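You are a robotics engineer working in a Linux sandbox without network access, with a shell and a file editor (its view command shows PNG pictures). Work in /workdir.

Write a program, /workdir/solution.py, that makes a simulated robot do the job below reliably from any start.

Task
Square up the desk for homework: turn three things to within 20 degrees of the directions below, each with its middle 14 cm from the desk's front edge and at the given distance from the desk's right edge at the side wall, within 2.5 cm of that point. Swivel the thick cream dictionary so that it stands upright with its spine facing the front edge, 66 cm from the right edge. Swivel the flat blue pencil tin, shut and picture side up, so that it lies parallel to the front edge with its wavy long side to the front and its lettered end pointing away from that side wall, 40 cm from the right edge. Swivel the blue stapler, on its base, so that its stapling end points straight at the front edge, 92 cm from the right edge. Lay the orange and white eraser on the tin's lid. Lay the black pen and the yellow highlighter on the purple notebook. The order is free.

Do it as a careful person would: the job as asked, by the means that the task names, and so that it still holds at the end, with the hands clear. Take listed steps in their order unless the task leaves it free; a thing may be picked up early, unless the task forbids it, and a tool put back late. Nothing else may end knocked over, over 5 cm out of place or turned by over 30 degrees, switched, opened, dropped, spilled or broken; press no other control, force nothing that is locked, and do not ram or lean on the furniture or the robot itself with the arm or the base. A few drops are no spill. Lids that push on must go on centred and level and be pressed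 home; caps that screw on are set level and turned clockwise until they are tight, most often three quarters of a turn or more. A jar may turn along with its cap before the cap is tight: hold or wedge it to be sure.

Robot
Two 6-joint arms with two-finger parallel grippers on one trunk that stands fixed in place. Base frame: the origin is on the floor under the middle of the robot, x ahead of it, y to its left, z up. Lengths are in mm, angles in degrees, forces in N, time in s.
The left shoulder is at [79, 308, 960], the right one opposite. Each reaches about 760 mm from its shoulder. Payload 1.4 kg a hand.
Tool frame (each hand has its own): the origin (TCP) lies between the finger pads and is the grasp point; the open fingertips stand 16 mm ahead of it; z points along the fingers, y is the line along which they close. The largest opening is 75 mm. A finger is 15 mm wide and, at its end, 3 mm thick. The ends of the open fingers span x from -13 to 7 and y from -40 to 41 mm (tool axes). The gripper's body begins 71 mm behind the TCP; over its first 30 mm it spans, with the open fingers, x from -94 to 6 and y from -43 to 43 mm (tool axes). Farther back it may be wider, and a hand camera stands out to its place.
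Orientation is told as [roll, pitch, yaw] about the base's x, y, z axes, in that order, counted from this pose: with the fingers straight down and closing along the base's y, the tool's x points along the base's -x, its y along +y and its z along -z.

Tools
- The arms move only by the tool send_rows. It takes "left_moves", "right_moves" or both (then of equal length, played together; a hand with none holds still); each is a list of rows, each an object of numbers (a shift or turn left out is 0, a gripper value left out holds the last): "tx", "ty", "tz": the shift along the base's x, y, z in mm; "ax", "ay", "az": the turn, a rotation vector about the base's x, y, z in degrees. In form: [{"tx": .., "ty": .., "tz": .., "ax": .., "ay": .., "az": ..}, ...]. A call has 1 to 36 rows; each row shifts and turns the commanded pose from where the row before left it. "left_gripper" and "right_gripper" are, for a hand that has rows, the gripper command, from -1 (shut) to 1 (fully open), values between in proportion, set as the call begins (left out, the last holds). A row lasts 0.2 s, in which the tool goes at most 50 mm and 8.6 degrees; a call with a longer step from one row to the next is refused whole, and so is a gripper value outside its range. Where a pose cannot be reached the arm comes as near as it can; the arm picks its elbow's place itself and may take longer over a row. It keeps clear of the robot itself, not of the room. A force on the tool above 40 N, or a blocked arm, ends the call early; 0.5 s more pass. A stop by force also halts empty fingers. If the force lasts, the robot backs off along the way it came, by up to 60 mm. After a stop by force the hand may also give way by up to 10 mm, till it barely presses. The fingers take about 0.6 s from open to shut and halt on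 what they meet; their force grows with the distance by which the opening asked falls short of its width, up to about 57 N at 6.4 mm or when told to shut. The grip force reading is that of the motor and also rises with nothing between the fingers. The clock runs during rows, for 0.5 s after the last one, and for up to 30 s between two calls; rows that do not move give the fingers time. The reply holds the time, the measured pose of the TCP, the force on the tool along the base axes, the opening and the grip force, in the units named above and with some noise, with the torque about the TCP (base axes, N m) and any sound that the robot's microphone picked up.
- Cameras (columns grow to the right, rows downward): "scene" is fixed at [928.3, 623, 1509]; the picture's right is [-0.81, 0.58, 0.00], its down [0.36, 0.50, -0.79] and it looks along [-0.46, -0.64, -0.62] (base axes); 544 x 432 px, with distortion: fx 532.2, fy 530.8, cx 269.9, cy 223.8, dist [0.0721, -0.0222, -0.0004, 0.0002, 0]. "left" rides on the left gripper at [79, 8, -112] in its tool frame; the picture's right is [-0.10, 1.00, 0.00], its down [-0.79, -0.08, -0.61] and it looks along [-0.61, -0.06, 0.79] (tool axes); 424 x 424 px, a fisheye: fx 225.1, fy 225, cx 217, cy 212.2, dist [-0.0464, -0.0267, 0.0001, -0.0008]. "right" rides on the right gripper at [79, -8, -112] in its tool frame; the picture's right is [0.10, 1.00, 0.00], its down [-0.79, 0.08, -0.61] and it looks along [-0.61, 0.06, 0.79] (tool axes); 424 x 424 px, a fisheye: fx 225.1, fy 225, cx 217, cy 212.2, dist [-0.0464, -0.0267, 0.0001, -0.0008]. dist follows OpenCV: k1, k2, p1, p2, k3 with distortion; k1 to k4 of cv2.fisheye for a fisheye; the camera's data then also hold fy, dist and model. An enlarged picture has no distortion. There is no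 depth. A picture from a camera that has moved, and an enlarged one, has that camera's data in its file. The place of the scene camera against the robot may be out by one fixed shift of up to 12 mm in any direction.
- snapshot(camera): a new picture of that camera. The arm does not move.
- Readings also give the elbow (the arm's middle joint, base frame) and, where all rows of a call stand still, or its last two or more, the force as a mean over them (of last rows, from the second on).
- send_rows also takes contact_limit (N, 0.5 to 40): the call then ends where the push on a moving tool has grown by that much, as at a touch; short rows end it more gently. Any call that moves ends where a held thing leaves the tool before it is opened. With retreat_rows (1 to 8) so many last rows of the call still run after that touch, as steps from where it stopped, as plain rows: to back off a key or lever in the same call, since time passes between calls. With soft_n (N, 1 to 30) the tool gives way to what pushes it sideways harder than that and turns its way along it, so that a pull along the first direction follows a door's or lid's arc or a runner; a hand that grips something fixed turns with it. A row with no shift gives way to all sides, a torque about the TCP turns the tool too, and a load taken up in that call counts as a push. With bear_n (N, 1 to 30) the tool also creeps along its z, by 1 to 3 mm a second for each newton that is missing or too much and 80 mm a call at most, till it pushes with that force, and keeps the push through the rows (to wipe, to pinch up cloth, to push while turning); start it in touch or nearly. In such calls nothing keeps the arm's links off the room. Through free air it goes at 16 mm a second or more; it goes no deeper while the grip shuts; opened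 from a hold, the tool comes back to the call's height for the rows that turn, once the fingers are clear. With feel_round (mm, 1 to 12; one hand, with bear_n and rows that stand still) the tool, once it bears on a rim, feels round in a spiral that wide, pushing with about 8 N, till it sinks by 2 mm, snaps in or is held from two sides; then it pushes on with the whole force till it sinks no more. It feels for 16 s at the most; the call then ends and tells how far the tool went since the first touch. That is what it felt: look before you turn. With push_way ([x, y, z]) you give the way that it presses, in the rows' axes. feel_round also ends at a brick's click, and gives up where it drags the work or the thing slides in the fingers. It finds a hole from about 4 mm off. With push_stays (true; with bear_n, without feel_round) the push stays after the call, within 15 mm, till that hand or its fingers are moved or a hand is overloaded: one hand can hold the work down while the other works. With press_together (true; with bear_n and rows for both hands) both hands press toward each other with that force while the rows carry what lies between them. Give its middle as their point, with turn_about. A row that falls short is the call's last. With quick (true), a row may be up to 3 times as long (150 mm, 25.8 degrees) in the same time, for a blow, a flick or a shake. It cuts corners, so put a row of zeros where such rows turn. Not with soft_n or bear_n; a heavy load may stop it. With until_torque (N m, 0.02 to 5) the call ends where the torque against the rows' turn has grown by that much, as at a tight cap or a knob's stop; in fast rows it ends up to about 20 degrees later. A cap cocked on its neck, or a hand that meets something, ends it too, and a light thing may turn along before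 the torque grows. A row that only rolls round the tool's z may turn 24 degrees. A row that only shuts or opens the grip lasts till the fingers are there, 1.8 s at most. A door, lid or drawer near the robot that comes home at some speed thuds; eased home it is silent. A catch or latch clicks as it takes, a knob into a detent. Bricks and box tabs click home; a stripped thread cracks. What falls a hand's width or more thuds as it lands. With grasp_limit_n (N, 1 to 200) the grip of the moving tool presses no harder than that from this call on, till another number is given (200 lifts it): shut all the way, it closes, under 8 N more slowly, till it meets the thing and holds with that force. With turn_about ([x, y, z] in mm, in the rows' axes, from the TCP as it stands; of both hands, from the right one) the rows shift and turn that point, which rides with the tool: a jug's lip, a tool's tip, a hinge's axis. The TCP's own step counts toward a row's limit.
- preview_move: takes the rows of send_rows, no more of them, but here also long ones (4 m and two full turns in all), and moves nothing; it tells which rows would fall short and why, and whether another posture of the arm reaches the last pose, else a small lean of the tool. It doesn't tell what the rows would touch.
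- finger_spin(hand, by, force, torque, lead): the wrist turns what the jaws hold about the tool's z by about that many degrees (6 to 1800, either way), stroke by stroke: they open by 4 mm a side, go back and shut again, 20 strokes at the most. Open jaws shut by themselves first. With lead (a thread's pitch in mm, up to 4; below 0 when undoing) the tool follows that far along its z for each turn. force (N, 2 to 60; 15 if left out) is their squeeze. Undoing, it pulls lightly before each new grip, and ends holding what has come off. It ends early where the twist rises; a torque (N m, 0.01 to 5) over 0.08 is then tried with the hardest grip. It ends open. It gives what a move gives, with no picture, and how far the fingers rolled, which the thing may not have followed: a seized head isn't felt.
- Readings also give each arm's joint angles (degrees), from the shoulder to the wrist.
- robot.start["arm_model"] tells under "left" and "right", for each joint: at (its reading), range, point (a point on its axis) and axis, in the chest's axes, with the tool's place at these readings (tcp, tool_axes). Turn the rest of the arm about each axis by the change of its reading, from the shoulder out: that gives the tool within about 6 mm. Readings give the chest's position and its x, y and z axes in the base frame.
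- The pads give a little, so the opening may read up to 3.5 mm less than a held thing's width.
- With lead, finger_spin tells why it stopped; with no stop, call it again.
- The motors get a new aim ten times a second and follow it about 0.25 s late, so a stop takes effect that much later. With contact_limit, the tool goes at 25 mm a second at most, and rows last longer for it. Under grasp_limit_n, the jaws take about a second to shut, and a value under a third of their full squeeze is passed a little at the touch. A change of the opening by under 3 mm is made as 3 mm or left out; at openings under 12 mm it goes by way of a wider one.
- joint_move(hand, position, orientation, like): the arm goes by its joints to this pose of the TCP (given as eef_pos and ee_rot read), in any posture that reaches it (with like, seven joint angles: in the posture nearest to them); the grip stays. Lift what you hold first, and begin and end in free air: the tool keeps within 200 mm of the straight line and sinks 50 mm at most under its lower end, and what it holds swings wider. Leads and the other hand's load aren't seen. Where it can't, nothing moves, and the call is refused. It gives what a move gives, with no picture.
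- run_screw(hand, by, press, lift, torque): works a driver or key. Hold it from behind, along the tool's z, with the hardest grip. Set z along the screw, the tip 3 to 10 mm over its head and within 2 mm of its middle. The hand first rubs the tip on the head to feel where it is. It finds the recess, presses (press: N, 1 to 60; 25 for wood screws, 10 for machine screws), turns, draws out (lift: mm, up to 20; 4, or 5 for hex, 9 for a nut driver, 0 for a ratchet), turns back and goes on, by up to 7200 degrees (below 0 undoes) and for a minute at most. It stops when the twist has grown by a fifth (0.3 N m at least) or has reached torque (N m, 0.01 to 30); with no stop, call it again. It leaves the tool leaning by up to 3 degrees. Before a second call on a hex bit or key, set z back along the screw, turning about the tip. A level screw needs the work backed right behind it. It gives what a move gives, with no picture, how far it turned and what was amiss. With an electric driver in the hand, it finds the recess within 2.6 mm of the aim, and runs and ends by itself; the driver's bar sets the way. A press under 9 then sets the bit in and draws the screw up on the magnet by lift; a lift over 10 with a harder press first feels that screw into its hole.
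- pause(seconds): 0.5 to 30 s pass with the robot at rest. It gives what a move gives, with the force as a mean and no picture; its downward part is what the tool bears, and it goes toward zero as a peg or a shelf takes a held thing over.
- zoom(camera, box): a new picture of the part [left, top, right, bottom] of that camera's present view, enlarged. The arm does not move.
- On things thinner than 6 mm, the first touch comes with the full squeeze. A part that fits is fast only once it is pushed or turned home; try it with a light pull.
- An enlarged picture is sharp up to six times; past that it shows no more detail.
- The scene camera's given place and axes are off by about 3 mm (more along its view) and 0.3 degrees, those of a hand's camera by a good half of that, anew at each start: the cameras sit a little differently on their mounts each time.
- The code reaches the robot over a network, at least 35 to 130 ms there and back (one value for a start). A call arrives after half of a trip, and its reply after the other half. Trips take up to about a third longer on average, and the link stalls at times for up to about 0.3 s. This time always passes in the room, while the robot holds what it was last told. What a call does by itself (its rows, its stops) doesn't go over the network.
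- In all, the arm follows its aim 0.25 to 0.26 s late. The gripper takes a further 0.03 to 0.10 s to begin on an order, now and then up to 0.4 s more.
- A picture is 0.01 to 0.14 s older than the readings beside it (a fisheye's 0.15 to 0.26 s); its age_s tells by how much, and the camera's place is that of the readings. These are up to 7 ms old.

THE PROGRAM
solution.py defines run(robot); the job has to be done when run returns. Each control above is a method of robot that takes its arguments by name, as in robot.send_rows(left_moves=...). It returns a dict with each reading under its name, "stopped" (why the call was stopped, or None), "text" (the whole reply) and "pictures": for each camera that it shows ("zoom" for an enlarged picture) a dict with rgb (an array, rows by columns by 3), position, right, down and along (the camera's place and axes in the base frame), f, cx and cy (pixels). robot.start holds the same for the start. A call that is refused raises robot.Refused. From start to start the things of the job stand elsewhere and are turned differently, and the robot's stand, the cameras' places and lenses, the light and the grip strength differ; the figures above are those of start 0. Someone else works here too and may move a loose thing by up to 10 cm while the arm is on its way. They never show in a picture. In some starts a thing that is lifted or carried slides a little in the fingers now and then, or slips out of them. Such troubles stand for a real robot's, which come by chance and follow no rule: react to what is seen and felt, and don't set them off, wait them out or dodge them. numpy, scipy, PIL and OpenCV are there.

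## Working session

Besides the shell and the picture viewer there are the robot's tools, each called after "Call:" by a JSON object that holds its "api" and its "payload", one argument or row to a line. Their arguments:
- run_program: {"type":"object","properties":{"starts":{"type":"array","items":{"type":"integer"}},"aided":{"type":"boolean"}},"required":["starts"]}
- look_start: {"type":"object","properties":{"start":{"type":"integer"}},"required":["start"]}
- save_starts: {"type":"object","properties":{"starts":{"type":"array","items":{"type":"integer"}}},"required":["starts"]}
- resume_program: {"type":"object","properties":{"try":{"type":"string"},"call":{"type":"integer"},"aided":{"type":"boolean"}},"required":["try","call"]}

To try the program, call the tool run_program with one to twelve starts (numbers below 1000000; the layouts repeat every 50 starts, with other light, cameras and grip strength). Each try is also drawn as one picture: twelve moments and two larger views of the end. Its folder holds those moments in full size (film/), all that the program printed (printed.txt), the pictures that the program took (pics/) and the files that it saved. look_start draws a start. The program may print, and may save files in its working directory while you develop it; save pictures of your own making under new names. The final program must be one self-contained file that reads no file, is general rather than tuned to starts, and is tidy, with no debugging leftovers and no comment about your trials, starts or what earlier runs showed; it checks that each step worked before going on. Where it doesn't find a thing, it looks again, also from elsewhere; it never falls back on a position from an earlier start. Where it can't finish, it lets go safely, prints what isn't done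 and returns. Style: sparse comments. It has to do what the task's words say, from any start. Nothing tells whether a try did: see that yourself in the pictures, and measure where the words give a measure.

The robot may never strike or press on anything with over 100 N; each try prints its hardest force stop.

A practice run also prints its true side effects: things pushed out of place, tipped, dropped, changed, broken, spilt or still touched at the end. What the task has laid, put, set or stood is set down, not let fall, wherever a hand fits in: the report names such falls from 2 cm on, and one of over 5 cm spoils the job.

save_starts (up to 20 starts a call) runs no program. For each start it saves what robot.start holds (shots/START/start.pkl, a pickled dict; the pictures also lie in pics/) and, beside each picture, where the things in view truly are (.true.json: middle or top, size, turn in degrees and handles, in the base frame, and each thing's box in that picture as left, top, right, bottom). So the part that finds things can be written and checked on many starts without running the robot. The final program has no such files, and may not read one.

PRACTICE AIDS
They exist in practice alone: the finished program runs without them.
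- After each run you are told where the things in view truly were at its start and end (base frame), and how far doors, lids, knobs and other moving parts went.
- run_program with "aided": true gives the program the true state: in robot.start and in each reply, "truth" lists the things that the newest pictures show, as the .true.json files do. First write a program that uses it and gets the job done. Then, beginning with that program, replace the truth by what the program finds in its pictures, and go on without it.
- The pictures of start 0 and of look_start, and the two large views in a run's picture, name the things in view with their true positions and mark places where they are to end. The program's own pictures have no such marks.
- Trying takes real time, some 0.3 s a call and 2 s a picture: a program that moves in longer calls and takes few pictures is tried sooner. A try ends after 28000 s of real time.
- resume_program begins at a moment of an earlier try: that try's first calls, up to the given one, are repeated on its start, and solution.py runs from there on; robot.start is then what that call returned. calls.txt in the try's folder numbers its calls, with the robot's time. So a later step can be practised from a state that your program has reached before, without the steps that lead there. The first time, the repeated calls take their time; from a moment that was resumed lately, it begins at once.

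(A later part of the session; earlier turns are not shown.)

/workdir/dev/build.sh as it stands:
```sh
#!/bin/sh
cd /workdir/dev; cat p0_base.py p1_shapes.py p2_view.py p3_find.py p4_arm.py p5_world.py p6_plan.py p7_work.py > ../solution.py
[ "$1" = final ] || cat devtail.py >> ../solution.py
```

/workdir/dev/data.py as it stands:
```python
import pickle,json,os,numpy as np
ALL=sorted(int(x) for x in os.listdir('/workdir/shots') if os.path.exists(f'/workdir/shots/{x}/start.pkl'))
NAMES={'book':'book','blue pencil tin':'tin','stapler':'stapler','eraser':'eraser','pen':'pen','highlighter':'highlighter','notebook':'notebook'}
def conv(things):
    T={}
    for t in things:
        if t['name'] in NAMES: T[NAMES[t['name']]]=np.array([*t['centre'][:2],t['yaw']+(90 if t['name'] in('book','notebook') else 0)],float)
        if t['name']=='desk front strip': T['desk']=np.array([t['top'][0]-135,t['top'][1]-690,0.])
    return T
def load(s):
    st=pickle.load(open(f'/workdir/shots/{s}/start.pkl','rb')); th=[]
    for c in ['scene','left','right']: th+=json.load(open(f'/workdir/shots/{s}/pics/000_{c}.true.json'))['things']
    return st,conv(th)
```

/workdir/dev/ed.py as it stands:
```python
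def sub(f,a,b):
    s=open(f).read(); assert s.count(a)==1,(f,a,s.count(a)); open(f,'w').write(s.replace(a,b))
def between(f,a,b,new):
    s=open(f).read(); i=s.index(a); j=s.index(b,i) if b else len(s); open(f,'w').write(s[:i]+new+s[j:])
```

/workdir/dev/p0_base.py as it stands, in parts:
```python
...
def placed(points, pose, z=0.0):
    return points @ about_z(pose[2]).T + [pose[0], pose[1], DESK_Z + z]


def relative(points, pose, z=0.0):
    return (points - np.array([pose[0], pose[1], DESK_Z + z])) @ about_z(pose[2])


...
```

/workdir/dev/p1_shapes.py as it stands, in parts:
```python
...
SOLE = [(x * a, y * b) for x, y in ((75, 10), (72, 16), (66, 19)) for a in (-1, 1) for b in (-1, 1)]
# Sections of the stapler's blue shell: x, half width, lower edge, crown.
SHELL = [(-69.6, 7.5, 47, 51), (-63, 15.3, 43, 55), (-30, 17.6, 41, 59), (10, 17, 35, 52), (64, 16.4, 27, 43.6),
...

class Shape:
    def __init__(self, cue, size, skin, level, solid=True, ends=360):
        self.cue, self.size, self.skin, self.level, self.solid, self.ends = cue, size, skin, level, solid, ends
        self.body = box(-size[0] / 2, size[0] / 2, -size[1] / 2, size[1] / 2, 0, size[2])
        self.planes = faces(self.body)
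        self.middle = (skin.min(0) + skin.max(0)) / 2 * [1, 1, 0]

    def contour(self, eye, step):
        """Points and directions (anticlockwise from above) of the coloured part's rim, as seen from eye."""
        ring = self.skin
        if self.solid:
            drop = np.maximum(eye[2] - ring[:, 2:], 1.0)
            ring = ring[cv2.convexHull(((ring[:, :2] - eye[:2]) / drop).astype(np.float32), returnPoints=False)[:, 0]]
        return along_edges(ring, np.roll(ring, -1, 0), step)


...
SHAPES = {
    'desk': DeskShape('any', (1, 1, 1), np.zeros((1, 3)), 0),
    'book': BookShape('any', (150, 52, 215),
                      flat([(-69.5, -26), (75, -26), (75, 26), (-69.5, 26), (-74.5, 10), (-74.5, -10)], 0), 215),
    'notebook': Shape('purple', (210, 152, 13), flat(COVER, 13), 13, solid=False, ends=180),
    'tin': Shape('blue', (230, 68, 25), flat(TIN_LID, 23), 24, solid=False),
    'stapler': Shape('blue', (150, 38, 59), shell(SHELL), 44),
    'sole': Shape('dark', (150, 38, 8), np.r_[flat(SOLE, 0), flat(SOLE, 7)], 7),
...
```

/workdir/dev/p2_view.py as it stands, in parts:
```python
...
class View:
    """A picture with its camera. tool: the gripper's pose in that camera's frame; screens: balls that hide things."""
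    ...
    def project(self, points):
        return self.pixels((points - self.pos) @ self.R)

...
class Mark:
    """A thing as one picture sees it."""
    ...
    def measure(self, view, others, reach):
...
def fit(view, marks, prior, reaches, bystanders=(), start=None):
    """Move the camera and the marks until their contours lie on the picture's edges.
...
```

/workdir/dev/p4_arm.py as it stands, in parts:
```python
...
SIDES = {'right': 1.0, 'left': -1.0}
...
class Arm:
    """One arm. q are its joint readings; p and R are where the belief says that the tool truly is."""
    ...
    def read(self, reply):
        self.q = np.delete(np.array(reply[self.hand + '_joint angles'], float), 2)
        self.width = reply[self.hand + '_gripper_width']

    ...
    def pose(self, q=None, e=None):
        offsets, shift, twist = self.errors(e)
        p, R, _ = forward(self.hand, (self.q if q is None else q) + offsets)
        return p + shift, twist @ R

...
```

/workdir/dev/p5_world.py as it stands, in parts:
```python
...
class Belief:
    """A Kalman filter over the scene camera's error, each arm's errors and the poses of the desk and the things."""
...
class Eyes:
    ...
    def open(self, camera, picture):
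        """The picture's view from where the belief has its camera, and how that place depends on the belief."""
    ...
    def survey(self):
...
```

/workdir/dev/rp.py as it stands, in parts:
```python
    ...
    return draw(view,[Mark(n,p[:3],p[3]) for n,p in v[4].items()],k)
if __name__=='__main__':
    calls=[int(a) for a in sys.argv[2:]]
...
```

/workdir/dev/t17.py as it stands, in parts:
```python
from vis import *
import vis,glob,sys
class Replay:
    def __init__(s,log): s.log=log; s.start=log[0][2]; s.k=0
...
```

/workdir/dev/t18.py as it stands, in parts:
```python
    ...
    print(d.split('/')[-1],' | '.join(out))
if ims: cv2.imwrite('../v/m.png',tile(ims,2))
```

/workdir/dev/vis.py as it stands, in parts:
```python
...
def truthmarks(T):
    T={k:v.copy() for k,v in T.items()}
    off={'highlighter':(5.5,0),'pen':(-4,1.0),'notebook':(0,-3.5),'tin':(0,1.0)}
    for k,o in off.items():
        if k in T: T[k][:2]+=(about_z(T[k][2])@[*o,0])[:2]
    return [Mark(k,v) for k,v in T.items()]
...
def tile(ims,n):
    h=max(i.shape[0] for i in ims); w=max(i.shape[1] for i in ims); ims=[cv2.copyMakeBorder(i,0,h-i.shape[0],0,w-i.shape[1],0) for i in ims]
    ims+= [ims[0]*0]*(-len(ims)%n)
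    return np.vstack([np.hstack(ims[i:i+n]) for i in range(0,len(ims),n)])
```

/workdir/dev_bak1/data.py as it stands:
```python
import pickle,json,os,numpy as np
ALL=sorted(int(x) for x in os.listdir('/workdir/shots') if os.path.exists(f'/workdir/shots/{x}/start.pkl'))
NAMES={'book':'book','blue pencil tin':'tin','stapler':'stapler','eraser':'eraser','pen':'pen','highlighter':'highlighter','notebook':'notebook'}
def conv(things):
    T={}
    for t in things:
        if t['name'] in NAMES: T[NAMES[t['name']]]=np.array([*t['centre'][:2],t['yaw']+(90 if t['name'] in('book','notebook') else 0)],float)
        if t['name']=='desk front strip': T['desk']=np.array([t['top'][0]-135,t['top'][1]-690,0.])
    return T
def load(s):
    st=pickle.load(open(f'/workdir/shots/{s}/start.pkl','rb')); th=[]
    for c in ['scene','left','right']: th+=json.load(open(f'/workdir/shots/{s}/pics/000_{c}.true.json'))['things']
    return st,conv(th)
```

View /workdir/v/m.png

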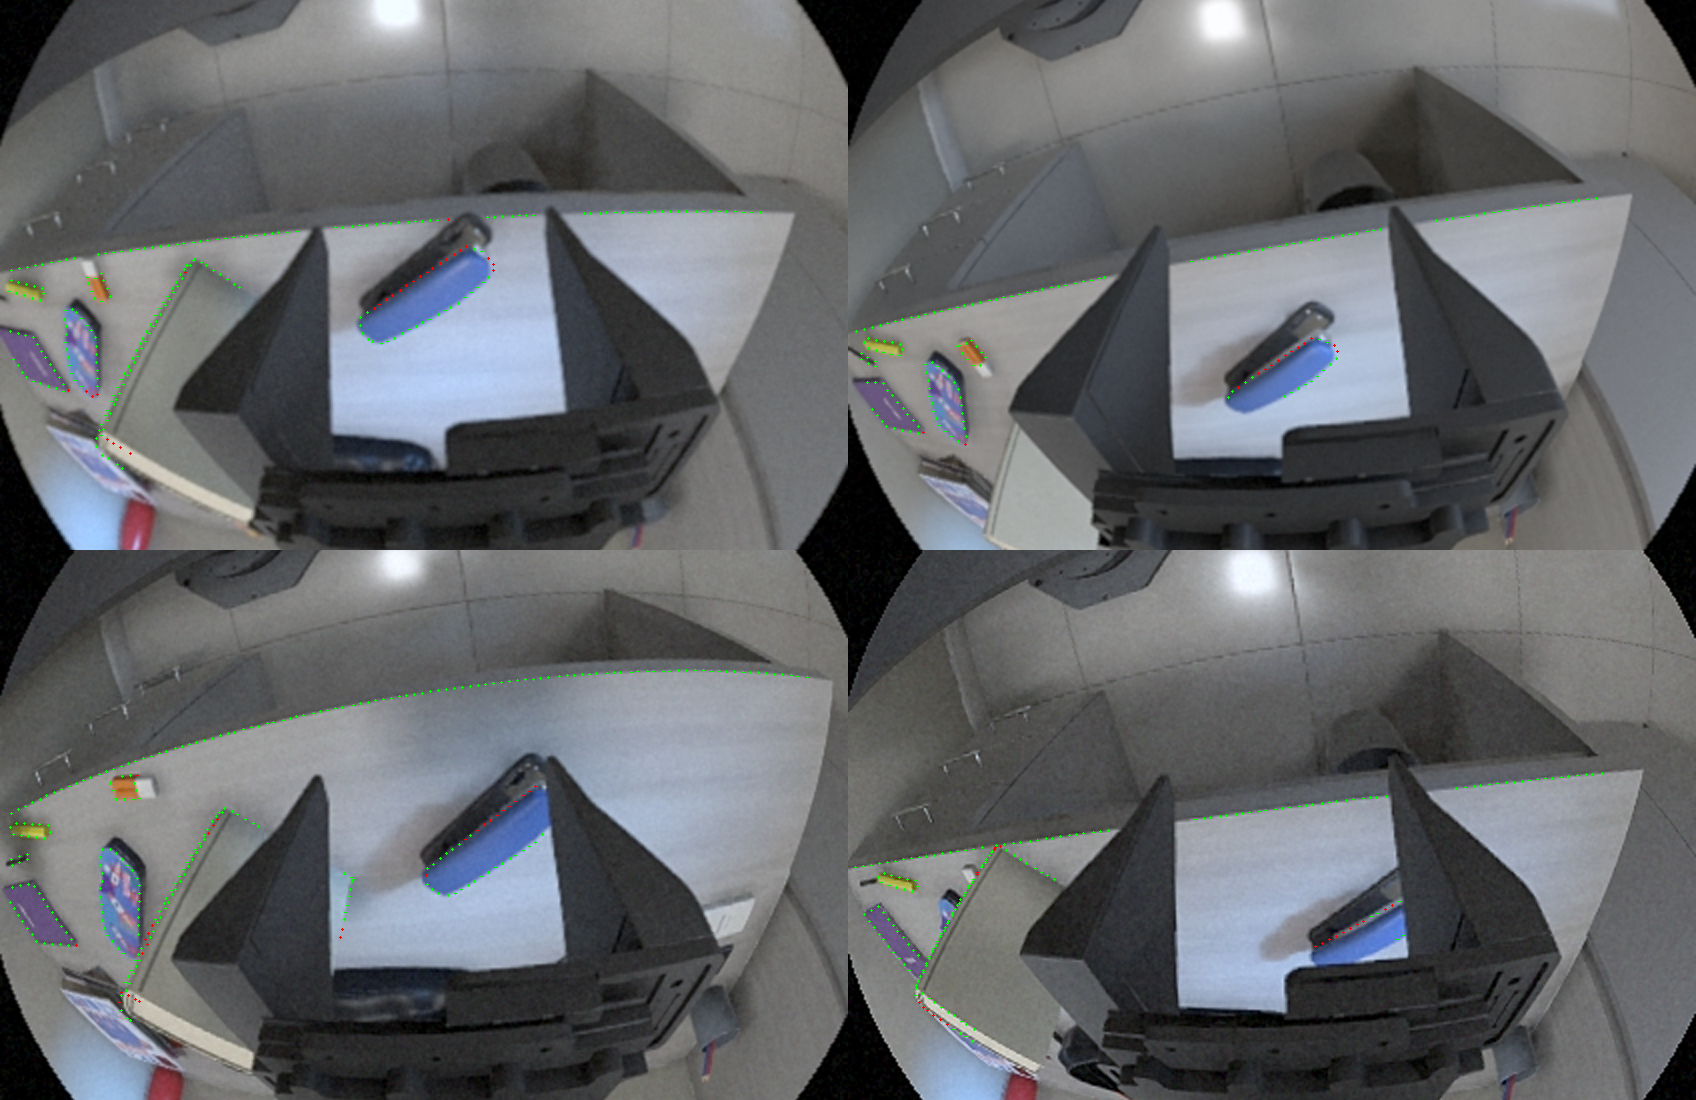

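```bash
cd /workdir/dev; export OMP_NUM_THREADS=1 OPENBLAS_NUM_THREADS=1; cat > t19.py <<'E'
# cameras fitted to the true poses, without the stapler
from vis import *
import glob,sys
class Replay:
    def __init__(s,log): s.log=log; s.start=log[0][2]; s.k=0
    def __getattr__(s,name):
        def call(**kw):
            s.k+=1; assert s.log[s.k][0]==name; return s.log[s.k][2]
        return call
out=[]
D=sorted(glob.glob('../runs/00[789]_*')+glob.glob('../runs/01*'))[int(sys.argv[1])::2]
for d in D:
    s=int(d.split('start')[1]); _,T=load(s)
    log=pickle.load(open(d+'/log.pkl','rb')); log=log[0] if isinstance(log,tuple) else log
    robot=Replay(log)
    belief=Belief(); arms={h:Arm(robot,h,belief) for h in SIDES}; eyes=Eyes(robot,belief,arms)
    st=eyes.study; views=[]
    def study(view,fresh=()):
        r=st(view,fresh); views.append(view); return r
    eyes.study=study; eyes.survey()
    TM={m.name:m.pose for m in truthmarks(T)}
    e={n:belief[n]-TM[n] for n in belief.level}; shift=np.median(list(e.values()),0)*[1,1,0]
    for v in views:
        v.pos=v.pos-shift; M=truthmarks(T); marks=[m for m in M if m.name!='stapler']; by=[m for m in M if m.name=='stapler']
        if v.camera=='scene':
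            sig=[3,3,1,.1,.1,.1]
            if v is not views[0]: sig=[1,1,.5,.03,.03,.03]
        else: sig=[8,8,8,1.5,1.5,1.5]
        fit(v,marks,np.diag(sig+[.6,.6,.4]*len(marks))**2,(8,5,3,3),by)
        by[0].measure(v,M,4); v.maps={}
        if by[0].count>15: out.append((s,v,M))
        print(s,v.camera,' '.join(f'{m.name[:2]}{m.support*100:.0f}' for m in M if m.count>=6))
pickle.dump([(s,v.__dict__,[(m.name,m.pose) for m in M]) for s,v,M in out],open(f'/tmp/cams{sys.argv[1]}.pkl','wb'))
E
python3 t19.py 0 > /tmp/a.txt & python3 t19.py 1 > /tmp/b.txt; wait; grep st /tmp/a.txt | head -50
```

```text
10 scene bo89 de96 st86 hi93 no97 ti93 er73 pe97
10 scene bo91 de86 st26 hi66 no94 ti94 er93 pe71
10 scene bo85 de97 st44 hi80 no96 ti92 er94 pe95
10 scene bo87 de97 st64 hi90 no96 ti92 er76 pe96
10 right de99 st61 hi86 no97 ti96 er70 pe91
107 scene bo83 de93 st78 hi93 no98 ti95 pe96
107 scene bo82 de94 st20 hi85 no96 ti93 pe91
107 scene bo84 de94 st31 hi87 ti97
107 left bo76 de98 st45 hi87 no94 ti89 er90 pe99
13 scene bo80 de95 st94 hi97 no98 ti94 er100 pe96
13 scene bo84 de99 st76 ti98 er96
13 scene bo87 de100 st88
13 right bo93 de100 st32 hi87 no99 ti97 pe91
13 left bo83 de99 st46 hi91 no91 ti85 er91
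19 scene bo89 de93 st96 hi94 no97 ti93 pe98
19 scene bo85 de99 st77 hi97 ti86 er93
19 scene bo84 de99 st77
19 right de100 st57 hi94 no94 ti97 er90 pe92
56 scene bo89 de95 st74 hi96 no99 ti96 er98 pe97
56 scene bo85 de98 st73 ti96 er79
56 scene bo95 de99 st71
56 right bo96 de99 st63 hi95 no92 ti97 pe96
0 scene bo91 de93 st57 hi94 no96 ti93 er96 pe92
0 scene bo89 de95 st15 hi89 no81 ti95 er95
0 scene bo87 de96 st10 hi85 er97
0 right bo95 de99 st22 hi91 no81 ti95 er85 pe90
0 left bo82 de99 st62 hi95 no93 ti87 er97
2 scene bo94 de85 st97 hi95 no90 ti95 er93 pe98
2 scene bo89 de100 st82 hi94 ti93 er66
2 scene bo85 de93 st75 er42
2 right bo95 de99 st49 hi91 no96 ti96 er99 pe91
2 left bo81 de100 st37 hi95 no89 ti86 er96
4 scene bo92 de94 st98 hi96 no99 ti95 er93 pe99
4 scene bo86 de99 st57 ti98 er73
4 scene de100 st11 er46
4 right de100 st62 hi91 no98 ti98 er80 pe92
11 scene bo95 de88 st83 hi93 no92 ti94 er92 pe89
11 scene bo79 de98 st87 hi82 ti98 er55
11 scene de98 st27 er33
11 right bo99 de97 st44 hi93 no93 ti96 er100 pe97
11 left bo91 de98 st40 no91 ti91 er94
5 scene bo89 de93 st96 hi96 no90 ti95 er97 pe93
5 scene bo85 de100 st84 hi90 no83 ti96 er83 pe86
5 scene bo86 de100 st94 ti96 er75
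5 scene de100 st96 er87
5 right bo98 de100 st51 hi90 no100 ti97 pe93
7 scene bo95 de95 st95 hi94 no80 ti94 er92 pe97
7 scene bo88 de99 st85 hi80 ti90 er84
7 scene bo82 de99 st90
7 left bo80 de99 st37 hi92 no96 ti94 er89
```

```bash
cd /workdir/dev; export OMP_NUM_THREADS=1 OPENBLAS_NUM_THREADS=1; cat > t20.py <<'E'
from vis import *
import sys
from scipy.optimize import least_squares
C=[]
for k in (0,1):
    for s,d,M in pickle.load(open(f'/tmp/cams{k}.pkl','rb')):
        v=View.__new__(View); v.__dict__=d; C.append((s,v,[Mark(n,p) for n,p in M]))
def st(M): return next(m for m in M if m.name=='stapler')
def show(sel):
    ims=[]
    for s,v,M in sel:
        m=st(M); uv=v.project(placed(m.shape.body,m.pose)); c=(uv.min(0)+uv.max(0))/2; h=np.ptp(uv,axis=0).max()*.58; k=400/(2*h)
        im=np.clip(255*(v.rgb/255)**.75,0,255).astype(np.uint8)[:,:,::-1]
        A=np.array([[k,0,200-k*c[0]],[0,k,200-k*c[1]]]); im=cv2.warpAffine(im,A,(400,400),flags=cv2.INTER_CUBIC)
        e=m.measure(v,M,4)
        if e is not None:
            for a in v.project(placed(e[0],m.pose)): cv2.circle(im,tuple(np.round(A@[*a,1]).astype(int).tolist()),1,(0,255,0),-1)
        cv2.putText(im,f'{s} {v.camera} {m.support:.2f}',(4,16),0,.55,(0,255,255),1); ims.append(im)
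    cv2.imwrite('../v/m.png',tile(ims,4))
if __name__=='__main__':
    big=lambda cam:[c for c in C if c[1].camera==cam and st(c[2]).measure(c[1],c[2],4) and st(c[2]).seen>.7]
    show(sorted(big('scene'),key=lambda c:-st(c[2]).count)[:16:4]+big('left')[:4]+big('right')[:4])
E
python3 t20.py
```

```text
(no output)
```

View /workdir/v/m.png

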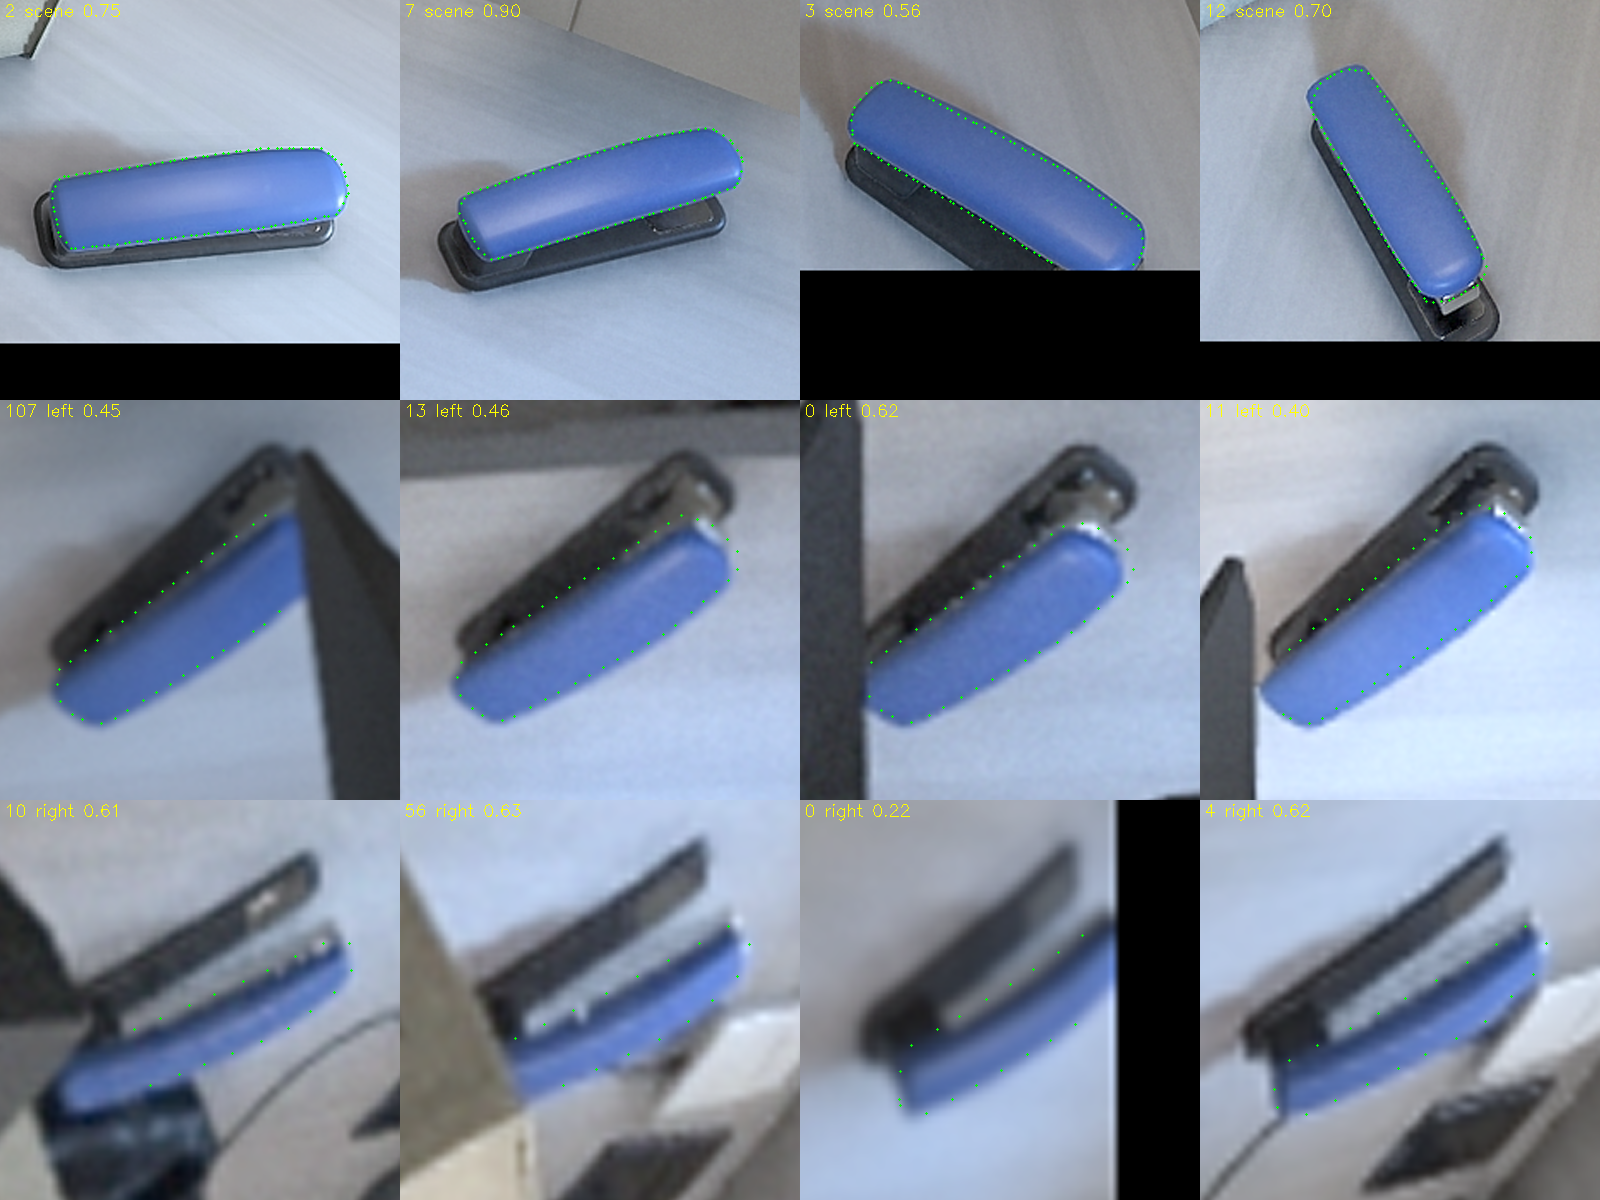

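```bash
cd /workdir/dev; export OMP_NUM_THREADS=1 OPENBLAS_NUM_THREADS=1; python3 - <<'E'
from ed import *
between('p1_shapes.py',"# Sections of the stapler's","class Shape:",'''# Sections of the stapler's arched blue shell: x, half width, height of the middle, half thickness.
SHELL = np.array([(-69.6, 7.5, 49, 2), (-63, 15.3, 50, 5), (-35, 17.6, 51, 7), (0, 17.6, 48, 7.5), (35, 17, 42, 7),
                  (64, 16, 36, 6), (70, 10, 35, 3)], float)


def shell(sections):
    a = np.radians(np.arange(0, 360, 30))
    return np.array([(x, w * np.cos(t), z + h * np.sin(t)) for x, w, z, h in sections for t in a])


''')
sub('p1_shapes.py',"""        self.middle = (skin.min(0) + skin.max(0)) / 2 * [1, 1, 0]
""","""        self.middle = (skin.min(0) + skin.max(0)) / 2 * [1, 1, 0]
        self.unbent = skin if unbent is None else unbent
""")
sub('p1_shapes.py',"solid=True, ends=360):","solid=True, ends=360, unbent=None):")
sub('p1_shapes.py',"""            drop = np.maximum(eye[2] - ring[:, 2:], 1.0)
            ring = ring[cv2.convexHull(((ring[:, :2] - eye[:2]) / drop).astype(np.float32), returnPoints=False)[:, 0]]
""","""            shadow = (self.unbent[:, :2] - eye[:2]) / np.maximum(eye[2] - self.unbent[:, 2:], 1.0)
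            ring = ring[cv2.convexHull(shadow.astype(np.float32), returnPoints=False)[:, 0]]
""")
sub('p1_shapes.py',"shell(SHELL), 44),","shell(SHELL), 44, unbent=shell(SHELL * [1, 1, 0, 1] + [0, 0, 46, 0])),")
E
cat > t21.py <<'E'
from t20 import *
S0=SHELL.copy(); S=S0.copy()
starts=sorted({s for s,_,_ in C}); base={s:st(M).pose.copy() for s,_,M in C}
def setshape(S):
    sh=SHAPES['stapler']; sh.skin=shell(S); sh.unbent=shell(S*[1,1,0,1]+[0,0,46,0])
def ring(v,pose):
    sh=SHAPES['stapler']; eye=relative(v.pos,pose)
    shadow=(sh.unbent[:,:2]-eye[:2])/np.maximum(eye[2]-sh.unbent[:,2:],1)
    return v.project(placed(sh.skin[cv2.convexHull(shadow.astype(np.float32),returnPoints=False)[:,0]],pose))
def dist(poly,pts,n):
    a=poly; b=np.roll(poly,-1,0); d=b-a
    t=np.clip(((pts[:,None]-a)*d).sum(-1)/((d*d).sum(-1)+1e-9),0,1); r=pts[:,None]-(a+t[...,None]*d)
    i=(r*r).sum(-1).argmin(1); r=r[np.arange(len(pts)),i]
    return np.linalg.norm(r,axis=1)*np.sign((r*n).sum(1))
off=np.zeros((len(starts),3))
for it,reach in enumerate((7,5,4,4)):
    setshape(S); E=[]
    for s,v,M in C:
        m=st(M); m.pose=base[s]+off[starts.index(s)]; e=m.measure(v,M,reach)
        if e is not None and m.count>15: E.append((s,v,e,m.support))
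    print({c:np.mean([x[3] for x in E if x[1].camera==c]).round(2) for c in ('scene','left','right')})
    def res(x):
        setshape(x[:S.size].reshape(S.shape)); o=x[S.size:].reshape(-1,3); r=[]
        for s,v,e,_ in E:
            d=dist(ring(v,base[s]+o[starts.index(s)]),e[1],e[2]); scale=v.f[0]/np.linalg.norm(placed(np.zeros(3),base[s])-v.pos)
            r.append(d*e[3]/np.hypot(.6,.5*scale)*(1 if v.camera=='scene' else 1.5))
        Sx=x[:S.size].reshape(S.shape)
        return np.r_[np.concatenate(r),((Sx-S0)*[1,.5,.3,.5]).ravel(),(Sx-S0)[2:5,0]*20,(o*[3,3,4]).ravel()]
    x=least_squares(res,np.r_[S.ravel(),off.ravel()],loss='cauchy',f_scale=1.5,max_nfev=6,diff_step=None,x_scale=1.0).x
    S=x[:S.size].reshape(S.shape); off=x[S.size:].reshape(-1,3); print(S.tolist() if 0 else S.round(1).tolist(),off.mean(0),off.std(0))
setshape(S)
for s,v,M in C: st(M).pose=base[s]+off[starts.index(s)]
big=lambda cam:[c for c in C if c[1].camera==cam and st(c[2]).measure(c[1],c[2],4) and st(c[2]).seen>.7]
show(sorted(big('scene'),key=lambda c:-st(c[2]).count)[:16:4]+big('left')[:4]+big('right')[:4])
E
time python3 t21.py
```

```text
{'scene': np.float64(0.59), 'left': np.float64(0.78), 'right': np.float64(0.85)}
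[[-69.0, 7.2, 49.7, 2.3], [-63.1, 16.0, 50.2, 5.3], [-35.0, 18.0, 51.0, 8.9], [-0.0, 19.2, 47.4, 9.9], [35.0, 18.4, 41.3, 9.2], [65.2, 17.8, 35.1, 7.4], [71.3, 10.7, 34.6, 4.1]] [ 0.7  0.4 -0.1] [1.3 0.9 0.4]
{'scene': np.float64(0.78), 'left': np.float64(0.81), 'right': np.float64(0.81)}
[[-68.9, 7.3, 49.9, 2.6], [-63.2, 15.9, 50.5, 5.7], [-35.0, 18.1, 50.7, 10.2], [-0.0, 18.4, 47.2, 11.4], [35.0, 18.3, 41.2, 10.7], [65.4, 17.3, 35.5, 8.2], [71.2, 10.7, 34.4, 4.7]] [ 0.7  0.4 -0.1] [1.4 1.  0.4]
{'scene': np.float64(0.84), 'left': np.float64(0.79), 'right': np.float64(0.77)}
[[-68.1, 8.0, 50.4, 4.2], [-62.3, 15.8, 50.2, 8.9], [-35.0, 17.6, 49.9, 14.1], [-0.0, 17.9, 46.8, 14.3], [35.0, 17.9, 40.9, 13.3], [65.8, 16.8, 34.7, 11.9], [71.0, 11.2, 34.7, 5.9]] [ 0.7  0.3 -0.1] [1.7 1.4 0.4]
{'scene': np.float64(0.89), 'left': np.float64(0.71), 'right': np.float64(0.63)}
[[-67.8, 9.0, 50.5, 4.9], [-61.8, 15.9, 50.1, 9.3], [-35.0, 17.6, 49.6, 14.3], [-0.0, 17.8, 46.7, 14.5], [35.0, 17.8, 40.7, 13.5], [66.2, 16.7, 34.5, 11.7], [71.5, 9.9, 35.6, 3.8]] [ 0.8  0.3 -0.1] [2.  1.4 0.4]
real	0m30.355s
user	0m29.832s
sys	0m0.504s
```

View /workdir/v/m.png

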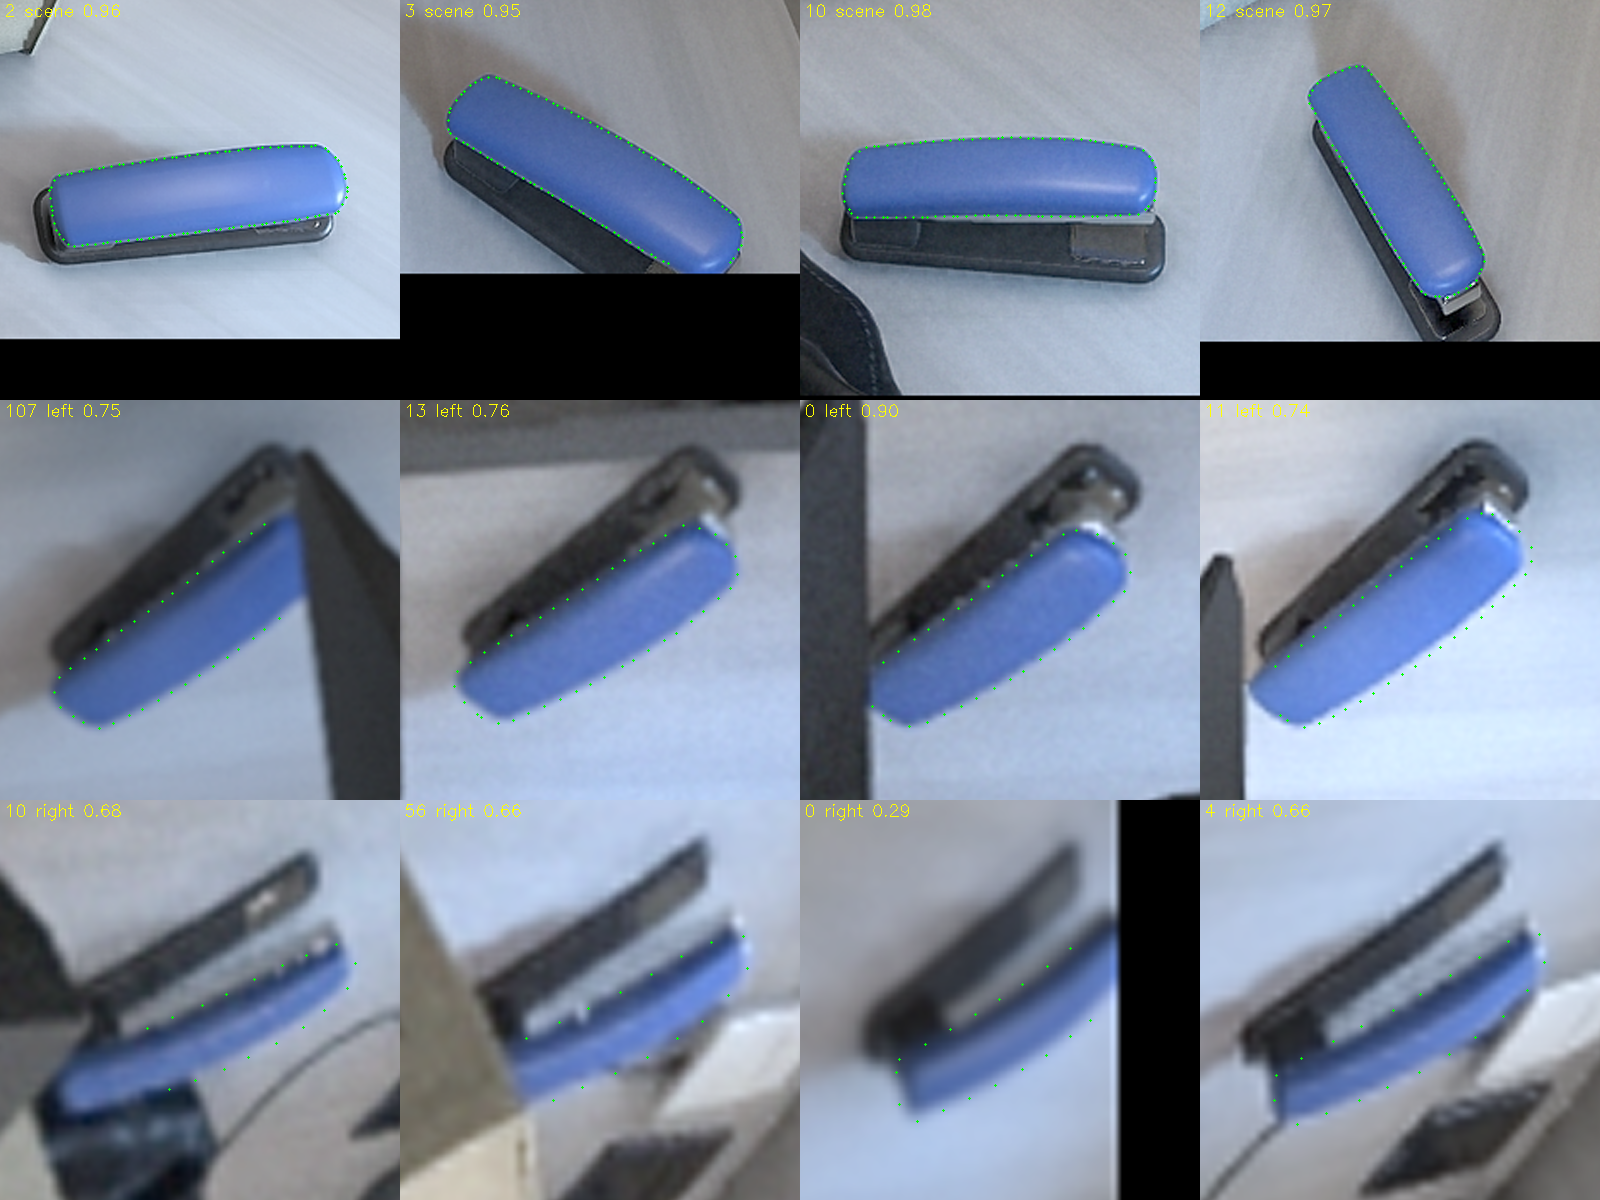

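```bash
cd /workdir/dev; export OMP_NUM_THREADS=1 OPENBLAS_NUM_THREADS=1; python3 - <<'E'
from ed import *
between('p1_shapes.py',"def shell(sections):","class Shape:",'''def shell(sections):
    return np.array([(x, side * w * a, z + h * b) for x, w, z, h in sections for a, b in PROFILE for side in (-1, 1)])


''')
sub('p1_shapes.py',"""(70, 10, 35, 3)], float)
""","""(70, 10, 35, 3)], float)
PROFILE = [(0.8, -1), (1, -0.5), (1, 0.2), (0.8, 0.75), (0.35, 1)]
""")
s=open('t21.py').read()
s=s.replace("S0=SHELL.copy(); S=S0.copy()","import vis\nS0=SHELL.copy(); S=S0.copy(); P0=np.array(PROFILE); P=P0.copy()")
s=s.replace("def setshape(S):\n","def setshape(S,P):\n    vis.PROFILE=P\n").replace("setshape(S);","setshape(S,P);").replace("setshape(S)\n","setshape(S,P)\n")
s=s.replace("setshape(x[:S.size].reshape(S.shape)); o=x[S.size:].reshape(-1,3)","setshape(x[:S.size].reshape(S.shape),x[-10:].reshape(5,2)); o=x[S.size:-10].reshape(-1,3)")
s=s.replace("(o*[3,3,4]).ravel()]","(o*[3,3,4]).ravel(),(x[-10:]-P0.ravel())*np.array([5,100,5,5,100,5,5,5,5,100])]").replace("np.r_[S.ravel(),off.ravel()]","np.r_[S.ravel(),off.ravel(),P.ravel()]")
s=s.replace("off=x[S.size:].reshape(-1,3);","off=x[S.size:-10].reshape(-1,3); P=x[-10:].reshape(5,2); print(P.round(2).tolist());").replace("(7,5,4,4)","(6,4,4,3,3)").replace("else 1.5","else 2.5")
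open('t21.py','w').write(s)
E
time python3 t21.py
```

```text
{'scene': np.float64(0.67), 'left': np.float64(0.72), 'right': np.float64(0.77)}
[[-0.11, -1.01], [1.08, -0.06], [0.96, 0.65], [0.5, 1.05], [0.41, 1.0]]
[[-69.0, 7.3, 49.4, 2.0], [-62.8, 15.1, 50.8, 4.8], [-35.0, 17.0, 51.0, 6.7], [0.0, 16.9, 48.2, 7.1], [35.0, 16.7, 42.0, 6.9], [65.0, 16.4, 35.6, 6.5], [71.2, 10.3, 34.6, 4.1]] [ 0.5  0.3 -0. ] [1.2 0.9 0.4]
{'scene': np.float64(0.77), 'left': np.float64(0.78), 'right': np.float64(0.89)}
[[-0.83, -0.91], [1.03, -0.46], [0.93, 0.86], [0.18, 0.98], [0.36, 1.0]]
[[-68.7, 7.4, 50.3, 2.7], [-62.4, 15.0, 50.4, 5.4], [-35.0, 17.0, 50.9, 7.3], [0.0, 16.7, 48.4, 6.8], [35.0, 17.1, 41.7, 7.2], [65.3, 16.2, 35.1, 5.7], [70.7, 10.0, 35.0, 4.6]] [ 0.7  0.4 -0.1] [1.4 1.1 0.4]
{'scene': np.float64(0.89), 'left': np.float64(0.74), 'right': np.float64(0.77)}
[[-0.41, -0.95], [1.03, -0.53], [0.93, 0.87], [0.37, 0.81], [0.29, 1.0]]
[[-68.7, 7.2, 50.2, 3.0], [-62.5, 14.8, 50.4, 5.6], [-35.0, 17.0, 51.2, 7.0], [0.0, 16.7, 48.4, 6.8], [35.0, 17.1, 42.0, 6.8], [65.5, 16.2, 35.2, 5.6], [70.7, 10.2, 34.3, 5.2]] [ 0.8  0.5 -0.1] [1.5 1.3 0.4]
{'scene': np.float64(0.89), 'left': np.float64(0.73), 'right': np.float64(0.81)}
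[[-0.25, -1.2], [1.03, -0.52], [0.93, 0.87], [0.43, 0.79], [0.31, 1.0]]
[[-68.6, 7.3, 50.3, 3.0], [-62.4, 14.8, 50.4, 5.5], [-35.0, 17.0, 51.2, 7.0], [0.0, 16.7, 48.4, 6.8], [35.0, 17.0, 42.0, 6.9], [65.6, 16.2, 35.2, 5.5], [70.6, 10.2, 34.4, 5.2]] [ 0.8  0.5 -0.1] [1.5 1.3 0.4]
{'scene': np.float64(0.89), 'left': np.float64(0.73), 'right': np.float64(0.81)}
[[-0.18, -1.2], [1.03, -0.52], [0.94, 0.87], [0.59, 0.77], [0.31, 1.0]]
[[-68.6, 7.3, 50.4, 3.0], [-62.3, 14.8, 50.4, 5.4], [-35.0, 16.9, 51.2, 7.1], [0.0, 16.7, 48.4, 6.9], [35.0, 17.0, 42.0, 6.9], [65.6, 16.2, 35.2, 5.5], [70.6, 10.2, 34.3, 5.3]] [ 0.8  0.5 -0.1] [1.6 1.3 0.4]
real	0m28.537s
user	0m28.100s
sys	0m0.384s
```

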